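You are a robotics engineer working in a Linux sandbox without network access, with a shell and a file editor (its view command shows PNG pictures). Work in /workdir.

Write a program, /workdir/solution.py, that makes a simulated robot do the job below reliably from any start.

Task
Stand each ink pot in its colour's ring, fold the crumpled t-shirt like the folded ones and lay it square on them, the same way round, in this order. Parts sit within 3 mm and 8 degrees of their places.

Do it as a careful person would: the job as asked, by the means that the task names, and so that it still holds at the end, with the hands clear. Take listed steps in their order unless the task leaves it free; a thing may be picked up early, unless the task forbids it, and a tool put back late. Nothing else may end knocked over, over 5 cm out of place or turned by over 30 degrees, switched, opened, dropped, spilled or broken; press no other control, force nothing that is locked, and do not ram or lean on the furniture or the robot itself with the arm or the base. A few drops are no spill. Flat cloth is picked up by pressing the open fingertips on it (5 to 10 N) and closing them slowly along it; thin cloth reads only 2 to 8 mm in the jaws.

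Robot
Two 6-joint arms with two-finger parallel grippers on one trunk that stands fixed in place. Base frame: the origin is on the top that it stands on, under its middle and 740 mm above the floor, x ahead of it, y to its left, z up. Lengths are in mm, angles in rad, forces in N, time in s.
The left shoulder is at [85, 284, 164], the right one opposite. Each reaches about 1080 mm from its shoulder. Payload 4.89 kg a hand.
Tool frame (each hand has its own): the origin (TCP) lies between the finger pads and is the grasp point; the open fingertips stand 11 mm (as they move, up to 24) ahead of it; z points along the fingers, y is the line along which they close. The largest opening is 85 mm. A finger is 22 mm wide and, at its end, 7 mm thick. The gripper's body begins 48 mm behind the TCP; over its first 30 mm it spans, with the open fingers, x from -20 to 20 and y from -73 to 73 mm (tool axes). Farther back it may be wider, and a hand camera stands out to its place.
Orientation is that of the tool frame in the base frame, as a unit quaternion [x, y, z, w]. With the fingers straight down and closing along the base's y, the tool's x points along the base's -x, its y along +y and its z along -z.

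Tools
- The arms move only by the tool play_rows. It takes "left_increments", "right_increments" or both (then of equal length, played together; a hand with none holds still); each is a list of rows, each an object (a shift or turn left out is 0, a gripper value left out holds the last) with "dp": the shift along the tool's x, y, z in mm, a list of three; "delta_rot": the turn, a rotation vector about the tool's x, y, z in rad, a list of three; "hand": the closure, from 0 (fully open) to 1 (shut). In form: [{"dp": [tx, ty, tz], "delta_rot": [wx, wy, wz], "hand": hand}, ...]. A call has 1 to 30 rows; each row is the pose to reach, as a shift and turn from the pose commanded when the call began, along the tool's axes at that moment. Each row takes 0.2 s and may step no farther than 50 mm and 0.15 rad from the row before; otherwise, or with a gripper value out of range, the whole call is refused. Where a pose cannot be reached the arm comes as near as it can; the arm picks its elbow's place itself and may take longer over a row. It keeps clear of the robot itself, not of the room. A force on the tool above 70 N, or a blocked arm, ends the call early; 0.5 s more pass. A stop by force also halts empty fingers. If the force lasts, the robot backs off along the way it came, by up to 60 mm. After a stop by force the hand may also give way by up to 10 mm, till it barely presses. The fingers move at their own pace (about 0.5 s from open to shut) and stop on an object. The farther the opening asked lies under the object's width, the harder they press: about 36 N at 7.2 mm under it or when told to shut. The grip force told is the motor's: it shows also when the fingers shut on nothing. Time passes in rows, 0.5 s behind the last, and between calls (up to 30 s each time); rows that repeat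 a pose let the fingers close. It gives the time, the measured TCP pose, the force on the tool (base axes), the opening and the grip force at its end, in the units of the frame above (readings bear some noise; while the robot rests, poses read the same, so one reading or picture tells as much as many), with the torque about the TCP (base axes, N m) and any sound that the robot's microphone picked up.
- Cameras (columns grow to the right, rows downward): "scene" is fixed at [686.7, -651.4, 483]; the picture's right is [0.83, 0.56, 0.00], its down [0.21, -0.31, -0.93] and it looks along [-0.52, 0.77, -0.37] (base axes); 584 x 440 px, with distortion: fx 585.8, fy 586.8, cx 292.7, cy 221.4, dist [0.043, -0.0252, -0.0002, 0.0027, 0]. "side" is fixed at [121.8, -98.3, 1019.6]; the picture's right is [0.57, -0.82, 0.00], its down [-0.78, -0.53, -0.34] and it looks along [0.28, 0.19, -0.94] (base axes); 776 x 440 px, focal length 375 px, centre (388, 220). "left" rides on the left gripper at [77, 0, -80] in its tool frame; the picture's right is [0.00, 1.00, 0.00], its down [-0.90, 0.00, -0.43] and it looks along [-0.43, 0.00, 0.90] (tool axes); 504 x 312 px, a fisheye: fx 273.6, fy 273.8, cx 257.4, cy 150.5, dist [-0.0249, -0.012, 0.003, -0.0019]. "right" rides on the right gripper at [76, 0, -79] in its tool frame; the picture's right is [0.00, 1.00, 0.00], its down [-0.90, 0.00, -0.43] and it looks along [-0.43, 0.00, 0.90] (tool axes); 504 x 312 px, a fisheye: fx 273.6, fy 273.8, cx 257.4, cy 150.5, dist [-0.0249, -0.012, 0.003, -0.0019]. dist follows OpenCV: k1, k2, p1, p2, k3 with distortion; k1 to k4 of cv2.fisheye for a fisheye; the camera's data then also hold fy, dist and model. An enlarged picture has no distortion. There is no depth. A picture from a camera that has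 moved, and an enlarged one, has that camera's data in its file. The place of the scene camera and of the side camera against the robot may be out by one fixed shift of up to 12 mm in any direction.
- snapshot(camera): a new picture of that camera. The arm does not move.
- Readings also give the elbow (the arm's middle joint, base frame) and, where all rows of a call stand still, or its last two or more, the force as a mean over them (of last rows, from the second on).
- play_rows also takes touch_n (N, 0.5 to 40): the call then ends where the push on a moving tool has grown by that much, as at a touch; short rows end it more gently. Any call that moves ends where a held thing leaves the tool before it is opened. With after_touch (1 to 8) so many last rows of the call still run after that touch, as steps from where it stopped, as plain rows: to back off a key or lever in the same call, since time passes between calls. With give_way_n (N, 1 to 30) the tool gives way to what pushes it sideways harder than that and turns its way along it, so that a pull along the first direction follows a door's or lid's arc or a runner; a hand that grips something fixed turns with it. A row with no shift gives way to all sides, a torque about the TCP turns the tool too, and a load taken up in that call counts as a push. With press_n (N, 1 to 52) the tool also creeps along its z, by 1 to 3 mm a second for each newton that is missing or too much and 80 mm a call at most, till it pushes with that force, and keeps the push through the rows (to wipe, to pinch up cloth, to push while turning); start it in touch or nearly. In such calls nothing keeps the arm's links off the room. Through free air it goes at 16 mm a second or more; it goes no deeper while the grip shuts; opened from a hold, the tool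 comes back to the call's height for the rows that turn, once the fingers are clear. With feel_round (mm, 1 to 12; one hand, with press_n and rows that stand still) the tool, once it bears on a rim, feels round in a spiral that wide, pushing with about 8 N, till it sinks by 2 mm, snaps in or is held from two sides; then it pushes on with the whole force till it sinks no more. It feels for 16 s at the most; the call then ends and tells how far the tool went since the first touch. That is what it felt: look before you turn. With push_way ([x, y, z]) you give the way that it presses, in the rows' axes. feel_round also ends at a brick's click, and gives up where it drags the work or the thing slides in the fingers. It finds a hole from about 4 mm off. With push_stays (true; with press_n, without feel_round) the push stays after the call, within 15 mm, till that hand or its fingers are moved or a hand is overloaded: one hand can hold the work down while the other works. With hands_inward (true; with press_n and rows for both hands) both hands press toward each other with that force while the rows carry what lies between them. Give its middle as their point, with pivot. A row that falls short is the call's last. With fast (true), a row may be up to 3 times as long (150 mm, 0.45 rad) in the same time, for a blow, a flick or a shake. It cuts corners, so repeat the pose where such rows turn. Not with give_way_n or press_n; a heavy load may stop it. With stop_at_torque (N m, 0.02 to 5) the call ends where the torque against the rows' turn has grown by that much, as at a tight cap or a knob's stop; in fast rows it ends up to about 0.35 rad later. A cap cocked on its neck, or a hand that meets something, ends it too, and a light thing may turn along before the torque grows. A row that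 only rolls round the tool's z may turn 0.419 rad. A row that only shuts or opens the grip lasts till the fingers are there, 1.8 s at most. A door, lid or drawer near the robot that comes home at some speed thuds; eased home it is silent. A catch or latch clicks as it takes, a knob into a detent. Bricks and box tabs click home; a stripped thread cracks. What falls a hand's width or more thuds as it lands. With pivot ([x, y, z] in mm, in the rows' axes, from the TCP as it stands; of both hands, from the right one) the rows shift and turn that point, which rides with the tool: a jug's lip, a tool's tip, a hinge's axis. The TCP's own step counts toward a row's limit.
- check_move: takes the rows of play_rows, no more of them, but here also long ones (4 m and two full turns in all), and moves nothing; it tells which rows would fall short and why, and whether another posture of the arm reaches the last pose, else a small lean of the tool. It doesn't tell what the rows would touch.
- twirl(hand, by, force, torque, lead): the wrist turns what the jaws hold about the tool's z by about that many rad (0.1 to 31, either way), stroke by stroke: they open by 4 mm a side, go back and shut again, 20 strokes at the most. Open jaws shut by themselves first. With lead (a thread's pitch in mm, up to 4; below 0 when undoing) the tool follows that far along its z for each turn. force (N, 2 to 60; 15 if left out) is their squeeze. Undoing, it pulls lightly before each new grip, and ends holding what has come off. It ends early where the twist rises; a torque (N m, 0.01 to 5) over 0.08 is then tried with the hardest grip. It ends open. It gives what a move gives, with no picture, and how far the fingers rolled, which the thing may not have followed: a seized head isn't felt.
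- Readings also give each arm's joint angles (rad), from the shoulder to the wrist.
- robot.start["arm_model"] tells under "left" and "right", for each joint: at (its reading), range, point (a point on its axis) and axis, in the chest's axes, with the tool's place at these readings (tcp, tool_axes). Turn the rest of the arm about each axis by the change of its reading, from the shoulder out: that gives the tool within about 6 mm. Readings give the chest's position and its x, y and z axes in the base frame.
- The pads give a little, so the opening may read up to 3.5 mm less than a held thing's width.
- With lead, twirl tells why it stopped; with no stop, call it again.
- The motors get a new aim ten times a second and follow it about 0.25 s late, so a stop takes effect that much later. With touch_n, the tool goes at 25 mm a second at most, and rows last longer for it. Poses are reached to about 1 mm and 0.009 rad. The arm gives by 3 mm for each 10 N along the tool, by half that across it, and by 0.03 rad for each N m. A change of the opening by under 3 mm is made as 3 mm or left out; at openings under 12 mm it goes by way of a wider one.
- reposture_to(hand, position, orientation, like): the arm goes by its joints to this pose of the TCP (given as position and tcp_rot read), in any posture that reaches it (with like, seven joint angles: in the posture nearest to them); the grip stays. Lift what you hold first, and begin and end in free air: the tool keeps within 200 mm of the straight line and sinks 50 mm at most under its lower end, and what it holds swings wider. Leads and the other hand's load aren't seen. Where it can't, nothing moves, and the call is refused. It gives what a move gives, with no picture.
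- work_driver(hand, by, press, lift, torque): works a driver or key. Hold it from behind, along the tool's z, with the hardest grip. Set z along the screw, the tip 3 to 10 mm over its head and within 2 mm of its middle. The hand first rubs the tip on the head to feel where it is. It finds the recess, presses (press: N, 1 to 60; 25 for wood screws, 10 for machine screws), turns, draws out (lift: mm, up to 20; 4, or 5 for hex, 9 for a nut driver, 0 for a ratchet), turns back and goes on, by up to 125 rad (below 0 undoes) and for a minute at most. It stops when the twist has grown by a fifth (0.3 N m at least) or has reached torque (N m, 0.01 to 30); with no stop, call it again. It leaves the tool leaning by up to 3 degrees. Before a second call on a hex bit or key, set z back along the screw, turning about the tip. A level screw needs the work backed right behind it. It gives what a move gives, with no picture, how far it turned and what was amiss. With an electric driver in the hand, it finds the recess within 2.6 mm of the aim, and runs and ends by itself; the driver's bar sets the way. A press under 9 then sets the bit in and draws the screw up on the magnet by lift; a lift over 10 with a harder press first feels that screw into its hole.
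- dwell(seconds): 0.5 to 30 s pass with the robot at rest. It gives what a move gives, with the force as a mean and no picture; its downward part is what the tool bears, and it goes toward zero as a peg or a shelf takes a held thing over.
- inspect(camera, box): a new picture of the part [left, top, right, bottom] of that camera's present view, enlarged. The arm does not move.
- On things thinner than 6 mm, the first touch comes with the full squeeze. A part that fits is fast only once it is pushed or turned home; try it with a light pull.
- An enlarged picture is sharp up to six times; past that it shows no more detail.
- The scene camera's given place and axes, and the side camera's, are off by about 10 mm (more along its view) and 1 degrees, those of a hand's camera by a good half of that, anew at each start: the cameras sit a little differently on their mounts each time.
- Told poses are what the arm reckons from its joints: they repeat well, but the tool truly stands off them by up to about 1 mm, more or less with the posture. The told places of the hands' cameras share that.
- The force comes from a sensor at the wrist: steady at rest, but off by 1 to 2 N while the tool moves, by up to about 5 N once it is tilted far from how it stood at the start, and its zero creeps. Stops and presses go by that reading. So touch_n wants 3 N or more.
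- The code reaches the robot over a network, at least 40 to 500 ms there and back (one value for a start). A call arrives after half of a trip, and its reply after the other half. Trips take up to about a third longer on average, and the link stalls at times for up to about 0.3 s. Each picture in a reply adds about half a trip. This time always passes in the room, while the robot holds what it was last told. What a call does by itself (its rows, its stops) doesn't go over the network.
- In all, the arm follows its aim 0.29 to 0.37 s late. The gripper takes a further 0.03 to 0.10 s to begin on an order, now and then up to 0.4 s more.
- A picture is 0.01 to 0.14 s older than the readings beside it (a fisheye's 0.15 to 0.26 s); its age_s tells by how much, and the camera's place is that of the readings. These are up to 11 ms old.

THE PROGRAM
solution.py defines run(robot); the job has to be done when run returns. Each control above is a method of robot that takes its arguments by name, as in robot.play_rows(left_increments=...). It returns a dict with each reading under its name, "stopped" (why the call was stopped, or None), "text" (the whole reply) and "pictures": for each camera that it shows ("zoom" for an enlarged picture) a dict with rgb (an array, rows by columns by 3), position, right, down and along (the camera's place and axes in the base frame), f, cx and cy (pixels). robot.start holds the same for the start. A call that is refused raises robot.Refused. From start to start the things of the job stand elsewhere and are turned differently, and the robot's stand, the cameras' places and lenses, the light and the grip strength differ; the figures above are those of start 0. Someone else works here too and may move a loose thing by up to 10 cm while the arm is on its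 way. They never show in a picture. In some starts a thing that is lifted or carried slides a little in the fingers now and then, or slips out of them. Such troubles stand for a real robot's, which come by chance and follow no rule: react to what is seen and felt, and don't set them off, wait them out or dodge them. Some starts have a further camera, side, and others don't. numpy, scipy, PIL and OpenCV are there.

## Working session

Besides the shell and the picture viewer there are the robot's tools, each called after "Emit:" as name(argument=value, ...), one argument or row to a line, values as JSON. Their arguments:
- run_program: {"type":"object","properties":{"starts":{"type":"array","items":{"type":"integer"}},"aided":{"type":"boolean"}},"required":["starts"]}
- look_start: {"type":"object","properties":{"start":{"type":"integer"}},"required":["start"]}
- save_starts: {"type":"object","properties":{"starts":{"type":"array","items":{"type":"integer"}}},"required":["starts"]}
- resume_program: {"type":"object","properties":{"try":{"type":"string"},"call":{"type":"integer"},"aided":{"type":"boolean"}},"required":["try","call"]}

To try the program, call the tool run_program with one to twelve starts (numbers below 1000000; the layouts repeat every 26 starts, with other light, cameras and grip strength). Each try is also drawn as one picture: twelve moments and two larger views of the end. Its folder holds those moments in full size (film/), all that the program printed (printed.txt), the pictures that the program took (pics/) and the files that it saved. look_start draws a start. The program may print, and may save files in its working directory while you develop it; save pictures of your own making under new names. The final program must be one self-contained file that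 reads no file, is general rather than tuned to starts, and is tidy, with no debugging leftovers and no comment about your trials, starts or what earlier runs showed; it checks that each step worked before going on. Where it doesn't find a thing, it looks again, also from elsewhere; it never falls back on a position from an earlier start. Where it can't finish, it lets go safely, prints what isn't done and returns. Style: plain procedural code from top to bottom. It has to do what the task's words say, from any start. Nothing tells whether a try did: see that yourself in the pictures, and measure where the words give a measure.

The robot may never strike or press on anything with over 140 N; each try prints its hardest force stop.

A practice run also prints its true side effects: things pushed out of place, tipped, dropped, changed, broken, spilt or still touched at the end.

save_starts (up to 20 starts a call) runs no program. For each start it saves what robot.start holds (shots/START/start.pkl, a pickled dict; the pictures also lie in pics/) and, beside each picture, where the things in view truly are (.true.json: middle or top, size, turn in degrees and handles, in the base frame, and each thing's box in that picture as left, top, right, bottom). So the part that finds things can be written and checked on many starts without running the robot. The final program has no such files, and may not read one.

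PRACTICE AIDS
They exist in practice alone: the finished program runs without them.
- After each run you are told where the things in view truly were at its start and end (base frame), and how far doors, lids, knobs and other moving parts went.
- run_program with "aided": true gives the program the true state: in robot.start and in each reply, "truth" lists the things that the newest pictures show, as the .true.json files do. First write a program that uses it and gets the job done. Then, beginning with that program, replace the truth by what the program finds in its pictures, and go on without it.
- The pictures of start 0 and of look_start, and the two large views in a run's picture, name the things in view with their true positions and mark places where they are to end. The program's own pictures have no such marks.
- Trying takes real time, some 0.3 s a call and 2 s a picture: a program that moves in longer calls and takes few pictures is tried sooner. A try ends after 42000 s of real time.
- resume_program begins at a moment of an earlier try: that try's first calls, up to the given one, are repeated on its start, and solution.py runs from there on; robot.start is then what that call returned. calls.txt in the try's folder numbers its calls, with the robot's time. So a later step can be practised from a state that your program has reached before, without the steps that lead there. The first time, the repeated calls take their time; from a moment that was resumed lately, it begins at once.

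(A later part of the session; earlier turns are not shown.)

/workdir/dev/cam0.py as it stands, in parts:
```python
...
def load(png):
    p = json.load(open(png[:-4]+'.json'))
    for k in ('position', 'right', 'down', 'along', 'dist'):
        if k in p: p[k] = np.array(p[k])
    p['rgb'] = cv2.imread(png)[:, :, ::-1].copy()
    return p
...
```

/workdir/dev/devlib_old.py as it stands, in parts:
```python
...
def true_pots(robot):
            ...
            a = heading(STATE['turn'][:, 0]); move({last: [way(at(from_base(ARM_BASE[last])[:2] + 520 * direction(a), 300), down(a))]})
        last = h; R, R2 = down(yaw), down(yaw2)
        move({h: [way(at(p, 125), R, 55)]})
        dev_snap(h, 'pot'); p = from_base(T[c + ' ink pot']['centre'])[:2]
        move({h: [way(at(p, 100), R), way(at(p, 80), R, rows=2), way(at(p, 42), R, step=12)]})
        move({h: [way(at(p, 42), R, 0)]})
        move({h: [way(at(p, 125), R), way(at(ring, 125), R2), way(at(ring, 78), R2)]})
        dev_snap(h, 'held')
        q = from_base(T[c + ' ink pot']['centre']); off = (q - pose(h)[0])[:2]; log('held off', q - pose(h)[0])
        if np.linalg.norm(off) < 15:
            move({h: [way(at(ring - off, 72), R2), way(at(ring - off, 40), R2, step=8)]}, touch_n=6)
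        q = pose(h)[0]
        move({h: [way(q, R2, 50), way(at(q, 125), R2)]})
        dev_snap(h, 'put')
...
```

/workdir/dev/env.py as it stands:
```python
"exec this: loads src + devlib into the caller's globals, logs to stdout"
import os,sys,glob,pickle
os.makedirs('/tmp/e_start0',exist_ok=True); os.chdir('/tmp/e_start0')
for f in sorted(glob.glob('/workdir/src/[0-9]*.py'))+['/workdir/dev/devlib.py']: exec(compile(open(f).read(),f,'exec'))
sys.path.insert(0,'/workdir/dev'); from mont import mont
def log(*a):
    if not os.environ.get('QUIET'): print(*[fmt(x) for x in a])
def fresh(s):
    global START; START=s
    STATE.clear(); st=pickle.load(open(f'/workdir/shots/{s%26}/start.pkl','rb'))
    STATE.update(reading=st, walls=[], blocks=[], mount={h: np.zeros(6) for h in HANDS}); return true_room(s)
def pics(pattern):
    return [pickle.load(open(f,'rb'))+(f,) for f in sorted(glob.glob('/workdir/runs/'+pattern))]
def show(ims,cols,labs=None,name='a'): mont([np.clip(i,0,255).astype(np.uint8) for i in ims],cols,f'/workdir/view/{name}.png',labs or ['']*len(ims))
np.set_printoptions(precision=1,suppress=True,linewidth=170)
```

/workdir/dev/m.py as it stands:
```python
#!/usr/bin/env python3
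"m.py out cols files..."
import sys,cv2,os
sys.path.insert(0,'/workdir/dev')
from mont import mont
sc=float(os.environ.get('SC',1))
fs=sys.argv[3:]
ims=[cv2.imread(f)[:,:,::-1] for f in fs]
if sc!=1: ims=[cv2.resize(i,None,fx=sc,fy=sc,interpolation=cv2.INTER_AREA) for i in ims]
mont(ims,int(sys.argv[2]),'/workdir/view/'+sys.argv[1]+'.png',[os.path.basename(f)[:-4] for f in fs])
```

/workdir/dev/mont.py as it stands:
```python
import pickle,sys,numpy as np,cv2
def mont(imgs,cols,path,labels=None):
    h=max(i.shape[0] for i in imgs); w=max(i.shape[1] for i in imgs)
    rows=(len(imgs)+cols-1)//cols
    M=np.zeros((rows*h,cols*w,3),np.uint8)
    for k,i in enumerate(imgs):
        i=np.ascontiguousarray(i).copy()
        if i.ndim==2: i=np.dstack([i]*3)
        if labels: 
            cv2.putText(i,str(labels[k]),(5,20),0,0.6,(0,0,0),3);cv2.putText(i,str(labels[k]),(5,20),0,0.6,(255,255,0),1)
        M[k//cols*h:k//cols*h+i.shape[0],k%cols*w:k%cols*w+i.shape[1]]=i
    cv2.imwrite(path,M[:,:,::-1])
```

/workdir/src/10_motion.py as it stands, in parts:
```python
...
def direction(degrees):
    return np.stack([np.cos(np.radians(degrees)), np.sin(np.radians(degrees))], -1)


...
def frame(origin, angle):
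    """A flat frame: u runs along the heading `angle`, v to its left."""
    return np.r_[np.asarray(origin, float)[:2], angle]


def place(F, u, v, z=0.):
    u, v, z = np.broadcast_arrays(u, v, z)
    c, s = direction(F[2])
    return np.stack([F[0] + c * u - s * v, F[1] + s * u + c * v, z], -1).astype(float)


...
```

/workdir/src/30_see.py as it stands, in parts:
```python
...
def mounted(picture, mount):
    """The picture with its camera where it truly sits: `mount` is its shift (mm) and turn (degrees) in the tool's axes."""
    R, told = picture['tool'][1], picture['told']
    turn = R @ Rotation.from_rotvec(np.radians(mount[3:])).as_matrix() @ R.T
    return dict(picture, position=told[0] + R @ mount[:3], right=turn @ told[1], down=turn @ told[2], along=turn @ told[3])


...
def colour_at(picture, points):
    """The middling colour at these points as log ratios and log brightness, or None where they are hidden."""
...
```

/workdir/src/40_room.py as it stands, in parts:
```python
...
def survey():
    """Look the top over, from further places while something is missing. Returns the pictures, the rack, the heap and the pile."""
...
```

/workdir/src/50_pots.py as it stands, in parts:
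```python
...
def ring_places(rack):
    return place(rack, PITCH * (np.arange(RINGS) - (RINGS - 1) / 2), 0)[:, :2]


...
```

View /workdir/view/a.png

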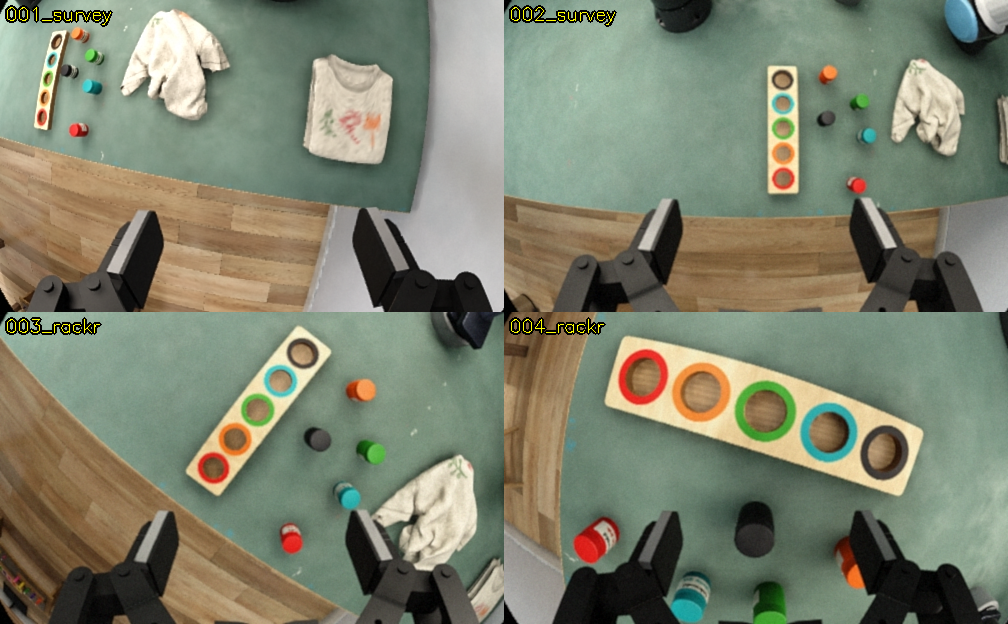

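View /workdir/view/b.png

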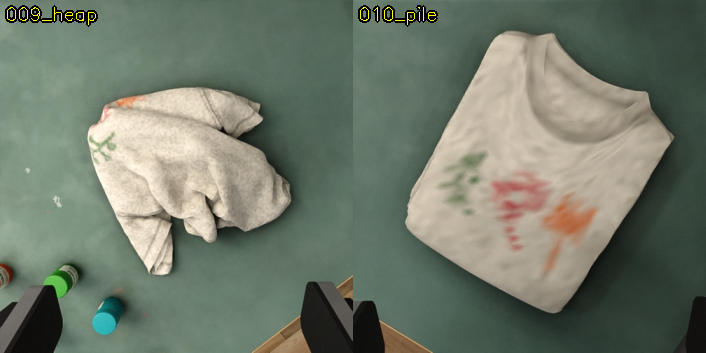

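```bash
cd /workdir; cat > /tmp/c.py <<'E'
exec(open('/workdir/dev/env.py').read())
np.set_printoptions(precision=2)
COL=('black','teal','green','orange','red')
for s in (0,3,22,9,2,8,4):
    fresh(s); m=pickle.load(open(f'/workdir/runs/029_start{s}/my/mount.pkl','rb')) if os.path.exists(f'/workdir/runs/029_start{s}/my/mount.pkl') else pickle.load(open('/workdir/runs/029_start0/my/mount.pkl','rb'))
    print(m if s==0 else '')
    break
E
python3 /tmp/c.py; find . -name mount.pkl; cat /tmp/b.py
```

```text
./runs/029_start4/mount.pkl
./runs/029_start2/mount.pkl
./runs/029_start3/mount.pkl
./runs/029_start1/mount.pkl
./runs/029_start8/mount.pkl
./runs/029_start22/mount.pkl
./runs/029_start0/mount.pkl
./runs/029_start9/mount.pkl
exec(open('/workdir/dev/env.py').read())
_log=log
def log(*a):
    if a[0]!='   round' or os.environ.get('R'): _log(*a)
for s in eval(os.environ.get("S","(0,3,22,8,4,9,1,2)")):
    T=fresh(s); print('---',s)
    P=[p for p,r,t,f in pics(f'029_start{s}/my/*survey.pkl')]
    rack0,G=read_overview(P[:3])
    for h in HANDS:
        rack=rack0; sights=[]
        for p,r,t,f in pics(f'029_start{s}/my/*rack{h[0]}.pkl'):
            rings=find_rings(p,rack,18 if not sights else 14); sights.append((p,rings))
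            if len(rings)>2: rack=rack_through(rings,rack)
        rings,miss=calibrate(h,sights); rack=rack_through(rings,rack); q=local(T,np.array(list(rings.values())))
        print('   rack err',local(T,rack[:2])-[377,-175], round(wrap(2*(rack[2]-T[2]))/2,2), 'pitch',np.diff(q[:,0]))
        for p,_ in sights:
            p=mounted(p,STATE['mount'][h])
            if os.environ.get('G'):
                _l=log; out=[]
                log=lambda *a: out.append(round(a[3]/10,1)); find_rings(p,rack,5); log=_l; print('      grow',fmt(out))
        STATE.setdefault('racks',{})[h]=rack
    pickle.dump((STATE['mount'],STATE['racks']),open(f'/workdir/runs/029_start{s}/mount.pkl','wb'))Traceback (most recent call last):
  File "/tmp/c.py", line 5, in <module>
    fresh(s); m=pickle.load(open(f'/workdir/runs/029_start{s}/my/mount.pkl','rb')) if os.path.exists(f'/workdir/runs/029_start{s}/my/mount.pkl') else pickle.load(open('/workdir/runs/029_start0/my/mount.pkl','rb'))
                                                                                                                                                                  ~~~~^^^^^^^^^^^^^^^^^^^^^^^^^^^^^^^^^^^^^^^^^^^^^^
FileNotFoundError: [Errno 2] No such file or directory: '/workdir/runs/029_start0/my/mount.pkl'
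```

```bash
cd /workdir; cat > /tmp/c.py <<'E'
exec(open('/workdir/dev/env.py').read())
np.set_printoptions(precision=2)
COL=('black','teal','green','orange','red')
for s in (0,3,22,9,2,8,4):
    fresh(s); m,racks=pickle.load(open(f'/workdir/runs/029_start{s}/mount.pkl','rb')); rack=racks['right']
    for p,r,t,f in pics(f'029_start{s}/my/*rackr.pkl')[:1]+pics(f'029_start{s}/my/*survey.pkl')[1:2]:
        p=mounted(p,m[p['hand']]); print(s,f[-14:], 'table', colour_at(p, place(rack,np.linspace(-100,100,30),-60,0)))
        ring=[colour_at(p,place(frame(q,0),*(20.5*direction(np.arange(0,360,10))).T,19)) for q in ring_places(rack)]
        cap=[colour_at(p,place(frame(t[c+' ink pot']['centre'],0),*(8*direction(np.arange(0,360,10))).T,49)) for c in COL]
        print('  ring',*ring); print('  cap ',*cap)
E
python3 /tmp/c.py
```

```text
0 /003_rackr.pkl table [-0.16 -0.12  4.93]
  ring [ 0.13 -0.15  4.29] [-0.89 -0.03  5.01] [-0.62 -0.93  4.7 ] [ 0.64 -1.04  4.71] [ 1.55 -0.33  4.23]
  cap  [ 0.02 -0.06  4.39] [-1.19 -0.02  4.84] [-0.7  -0.95  4.69] [ 0.45 -0.57  5.04] [ 1.65 -0.17  4.3 ]
0 002_survey.pkl table [-0.17 -0.13  4.94]
  ring [ 0.13 -0.23  4.34] [-0.6  -0.07  5.06] [-0.47 -0.83  4.8 ] [ 0.49 -0.68  4.96] [ 1.02 -0.31  4.62]
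  cap  [ 0.03 -0.02  4.43] [-1.14 -0.02  4.83] [-0.66 -0.91  4.67] [ 0.53 -0.65  4.99] [ 1.42 -0.11  4.52]
3 /003_rackr.pkl table [-0.19 -0.12  4.93]
  ring [ 0.11 -0.15  3.23] [-1.35  0.01  4.71] [-0.84 -1.19  4.49] [ 0.7  -1.29  4.65] [ 1.78 -0.29  4.19]
  cap  [ 0.02 -0.01  3.82] [-1.79  0.02  4.5 ] [-0.86 -1.07  4.27] [ 0.95 -1.46  4.36] None
3 002_survey.pkl table [-0.16 -0.1   4.98]
  ring [ 0.21 -0.32  3.79] [-0.68 -0.05  4.92] [-0.48 -0.83  4.73] [ 0.48 -0.73  4.91] [ 1.14 -0.29  4.53]
  cap  [ 0.02 -0.01  4.31] [-1.25  0.02  4.66] [-0.66 -0.82  4.47] [ 0.76 -0.98  4.64] [ 2.07 -0.1   3.4 ]
22 /003_rackr.pkl table [-0.06 -0.23  5.04]
  ring [ 0.25 -0.31  4.03] [-1.12 -0.08  4.98] [-0.65 -1.33  4.68] [ 0.46 -0.72  4.99] [ 1.59 -0.33  4.33]
  cap  [ 0.13 -0.15  4.29] [-1.2  -0.06  4.7 ] [-0.97 -1.41  4.17] [ 0.79 -1.16  4.64] None
22 002_survey.pkl table [-0.07 -0.21  4.96]
  ring [ 0.31 -0.41  4.08] [-0.67 -0.11  5.05] [-0.43 -1.04  4.79] [ 0.32 -0.47  5.1 ] [ 1.06 -0.32  4.59]
  cap  [ 0.13 -0.18  4.34] [-1.08 -0.06  4.71] [-0.74 -1.12  4.36] [ 0.71 -1.02  4.68] [ 1.54 -0.2   4.3 ]
9 /005_rackr.pkl table [-0.19 -0.12  4.59]
  ring [ 1.6  -0.26  4.22] [ 0.66 -1.09  4.66] [-0.81 -1.13  4.4 ] [-1.17  0.01  4.76] [ 0.09 -0.1   3.83]
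  cap  [0.   0.02 3.84] None [-0.91 -1.1   4.38] None [ 1.71 -0.08  4.19]
9 002_survey.pkl table [-0.18 -0.11  4.69]
  ring [ 0.99 -0.22  4.58] [ 0.45 -0.58  4.93] [-0.32 -0.66  4.86] [-0.43 -0.03  5.02] [ 0.14 -0.18  4.47]
  cap  [-0.02 -0.02  4.37] [-1.15  0.02  4.72] [-0.62 -0.74  4.67] [ 0.43 -0.4   5.04] [ 1.3  -0.07  4.52]
2 /005_rackr.pkl table [-0.18 -0.01  5.07]
  ring [ 1.13 -0.11  4.7 ] [ 0.35 -0.58  5.09] [-0.72 -0.89  4.84] [-0.98  0.08  5.12] [0.01 0.06 4.56]
  cap  [-0.03  0.09  3.91] [-1.64  0.1   4.82] [-1.02 -1.2   4.56] [ 0.59 -0.92  4.81] None
2 002_survey.pkl table [-0.19 -0.01  5.05]
  ring None [ 0.22 -0.34  5.19] [-0.29 -0.41  5.17] [-0.35 -0.05  5.27] [ 0.06 -0.1   4.92]
  cap  None None None [ 0.42 -0.29  5.1 ] [ 0.71 -0.03  4.56]
8 /003_rackr.pkl table [-0.17 -0.14  4.56]
  ring [ 0.21 -0.17  3.65] [-1.39 -0.03  4.77] [-0.81 -1.4   4.41] [ 0.74 -1.38  4.46] [ 2.04 -0.27  3.81]
  cap  [ 0.09 -0.06  3.93] [-1.92 -0.03  4.49] [-0.88 -1.34  4.38] [ 0.39 -0.47  5.  ] [ 1.71 -0.19  4.22]
8 002_survey.pkl table [-0.18 -0.14  4.6 ]
  ring [ 0.24 -0.3   3.59] [-0.97 -0.07  4.82] [-0.59 -1.1   4.56] [ 0.56 -0.97  4.7 ] [ 1.44 -0.38  4.2 ]
  cap  [ 0.07 -0.06  4.04] [-1.59 -0.03  4.68] [-0.74 -1.11  4.62] [ 0.45 -0.6   4.95] [ 1.45 -0.16  4.44]
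4 /003_rackr.pkl table [-0.12 -0.08  5.09]
  ring [ 0.14 -0.11  4.49] [-0.74  0.    5.17] [-0.55 -0.83  4.89] [ 0.55 -0.84  4.87] [ 1.43 -0.22  4.43]
  cap  [0.07 0.   4.03] [-1.24 -0.01  4.91] [-0.82 -1.14  4.58] [ 0.43 -0.51  5.07] [ 0.94 -0.08  4.84]
4 002_survey.pkl table [-0.13 -0.1   4.89]
  ring [ 0.2  -0.24  4.18] [-0.58 -0.04  4.98] [-0.4  -0.75  4.76] [ 0.42 -0.58  4.92] [ 1.   -0.25  4.57]
  cap  [ 0.1  -0.03  4.01] [-1.26 -0.01  4.66] [-0.82 -1.13  4.33] [ 0.5 -0.6  4.9] [ 1.27 -0.11  4.5 ]
```

```bash
cd /workdir; grep -h "held off" runs/006*/log.txt runs/019*/log.txt runs/007*/log.txt | tr -d '\n' | sed 's/held off//g'; echo; grep -h -A8 "^pot" runs/006_start6/log.txt | head -60 | cut -c1-200; ls runs/019_start27/my | head -20; cat runs/019_start27/my/001*.json
```

```text
 [-0.2, -0.2, -17.7] [-0.9, 0.4, -18.5] [0.6, 0.1, -16.8] [216.2, 223.7, -53.9] [-0.1, -0.3, -16.9] [87.8, 86.5, -98.7] [81.7, 84.6, -98.5] [75.4, 83.3, -98.1] [69.6, 81.3, -96.9] [-0.4, -0.1, -17.9] [0.1, 0.2, -17.7] [0.2, -0.1, -18.1] [0.3, -0.6, -18.5] [-0.4, -0.7, -18.2] [-0.1, 0.4, -18.1] [0.1, 0.3, -17.4] [-0.4, 0.6, -17.2] [0.1, 0.2, -18.5] [-0.9, -0.1, -18.3] [32.4, -63.8, -119.8] [32.7, -63.6, -99.8] [32.7, -63.6, -99.8] [32.7, -63.6, -99.8] [32.5, -63.9, -100.8] [32.5, -63.9, -100.8] [32.5, -63.9, -100.8] [32.5, -63.7, -100.7] [32.5, -63.7, -100.7] [0.1, -0.7, -18.4] [-0.8, -0.0, -17.7] [0.8, -0.5, -17.6] [0.4, -1.2, -18.7] [-1.4, -0.7, -18.5]
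pot black (np.float64(127.2998232652465), 'right', 75, 0, np.float64(57.573657419635005), np.float64(34.244926835202506))
  #1 t=3.2 real=13 rows=10  r:[182, -21, 124] err=0.8 F=[0.3, 0.0, -0.2] w=55.2 g=0.2  
  #2 t=8.8 real=40 rows=18  r:[267, -174, 75] err=0.8 F=[0.5, 0.4, -0.2] w=31.6 g=25.8  
  #3 t=10.9 real=53 rows=5 {'touch_n': 6} r:[268, -175, 60] err=19.7 F=[0.1, -0.9, -0.3] w=31.6 g=25.5 stopped in row 4 (right hand): the force on the tool changed by as much as was asked; the  
  #4 t=12.7 real=61 rows=3  r:[267, -175, 126] err=1.7 F=[0.1, 0.0, 0.0] w=50.4 g=0.0  
pot teal (np.float64(127.96749235892347), 'right', 0, 0, np.float64(81.83520025025906), 40.587991818966174)
  #5 t=14.6 real=68 rows=3  r:[182, -76, 124] err=0.8 F=[1.0, -0.2, -0.2] w=55.6 g=0.2  
  #6 t=19.0 real=90 rows=12  r:[322, -175, 75] err=0.3 F=[-0.4, -0.4, -0.2] w=31.6 g=25.6  
  #7 t=21.6 real=103 rows=5 {'touch_n': 6} r:[323, -175, 48] err=7.8 F=[-0.5, 0.2, 0.8] w=31.6 g=26.0 stopped in row 5 (right hand): the force on the tool changed by as much as was asked; the  
  #8 t=23.4 real=112 rows=3  r:[323, -175, 125] err=0.4 F=[0.6, -0.5, -0.3] w=50.4 g=0.1  
pot green (np.float64(131.05739522755778), 'right', 15, 0, np.float64(56.661357973402986), np.float64(90.99999999999999))
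  #9 t=25.9 real=121 rows=5  r:[492, -63, 125] err=1.2 F=[0.6, -0.3, -0.4] w=55.6 g=0.1  
  #10 t=30.1 real=142 rows=12  r:[376, -175, 76] err=0.8 F=[0.6, 0.1, 0.0] w=31.6 g=25.9  
  #11 t=32.7 real=158 rows=5 {'touch_n': 6} r:[377, -175, 47] err=7.2 F=[0.3, -0.3, 1.1] w=31.6 g=25.8 stopped in row 5 (right hand): the force on the tool changed by as much as was asked; the  
  #12 t=34.4 real=166 rows=3  r:[377, -175, 125] err=0.3 F=[0.6, -0.2, -0.3] w=50.4 g=0.1  
pot orange (np.float64(129.88554589603092), 'right', 0, 0, np.float64(70.03570517957252), np.float64(91.0))
  #13 t=36.8 real=176 rows=5  r:[432, 43, 125] err=0.8 F=[0.3, -0.6, -0.1] w=55.6 g=0.0  
  #14 t=40.1 real=190 rows=13  r:[433, -31, 125] err=152.4 F=[0.7, 0.0, -0.2] w=0.0 g=18.5 stopped in row 8 (right hand): the held thing left the tool; the commanded pose is now the 
  #15 t=48.0 real=225 rows=21 {'touch_n': 6} r:[432, -175, 40] err=0.5 F=[0.8, -0.2, 0.7] w=0.0 g=19.3  
  #16 t=49.8 real=234 rows=3  r:[432, -175, 125] err=0.4 F=[0.5, 0.1, -0.1] w=50.0 g=0.0  
pot red (np.float64(130.69176690854067), 'right', 0, 0, np.float64(140.91131963046828), np.float64(91.0))
  #17 t=52.3 real=245 rows=5  r:[524, 13, 125] err=0.9 F=[0.1, -0.1, -0.7] w=55.2 g=0.0  
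  #18 t=56.7 real=266 rows=12  r:[488, -175, 75] err=0.7 F=[0.3, -0.6, 0.7] w=31.6 g=25.8  
  #19 t=59.3 real=282 rows=5 {'touch_n': 6} r:[488, -175, 47] err=6.6 F=[0.2, 0.0, 1.1] w=31.6 g=25.6 stopped in row 5 (right hand): the force on the tool changed by as much as was asked; the  
  #20 t=61.0 real=290 rows=3  r:[487, -175, 125] err=0.5 F=[0.6, 0.2, 0.0] w=50.4 g=0.1  
  #21 t=64.0 real=301 rows=4  l:[435, 260, 344] err=0.5 F=[0.4, -1.0, -0.3] w=85.2 g=0.1 r:[400, -101, 200] err=0.6 F=[0.9, -0.5, -0.5] w=50.4 g=0.1  
heap TRUTH open 0.28 top 67.0 {'centre': [264, 187, 21], 'own_corners': [[304, 177, 3], [318, 197, 2], [260, 283, 1], [364, 93, 2]], 'neck': [261, 138, 1]} {}
pinch left [258.4, 293.5, 26.0] room 23.9 pitch -15
pinch right [341.4, 96.0, 24.0] room 73.0 pitch 0
001_pot.json
001_pot.png
002_held.json
002_held.png
003_put.json
003_put.png
004_pot.json
004_pot.png
005_held.json
005_held.png
006_put.json
006_put.png
007_pot.json
007_pot.png
008_held.json
008_held.png
009_put.json
009_put.png
010_pot.json
010_pot.png
{"position": [481.5810929374903, -133.20998923187503, 205.6], "right": [0.0019798989873222685, 0.9999904099540156, 0.0037], "down": [0.9020561207596787, -0.003323401871576709, 0.4317], "along": [0.4317594005925059, 0.0024041630560343065, -0.9019], "f": 273.6, "cx": 257.4, "cy": 150.5, "fy": 273.8, "dist": [-0.0249, -0.012, 0.003, -0.0019], "model": "fisheye"}
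```

```bash
cd /workdir; python3 dev/m.py a 2 runs/019_start27/my/00{4,5,6}*.png runs/019_start27/my/011*.png
```

```text
(no output)
```

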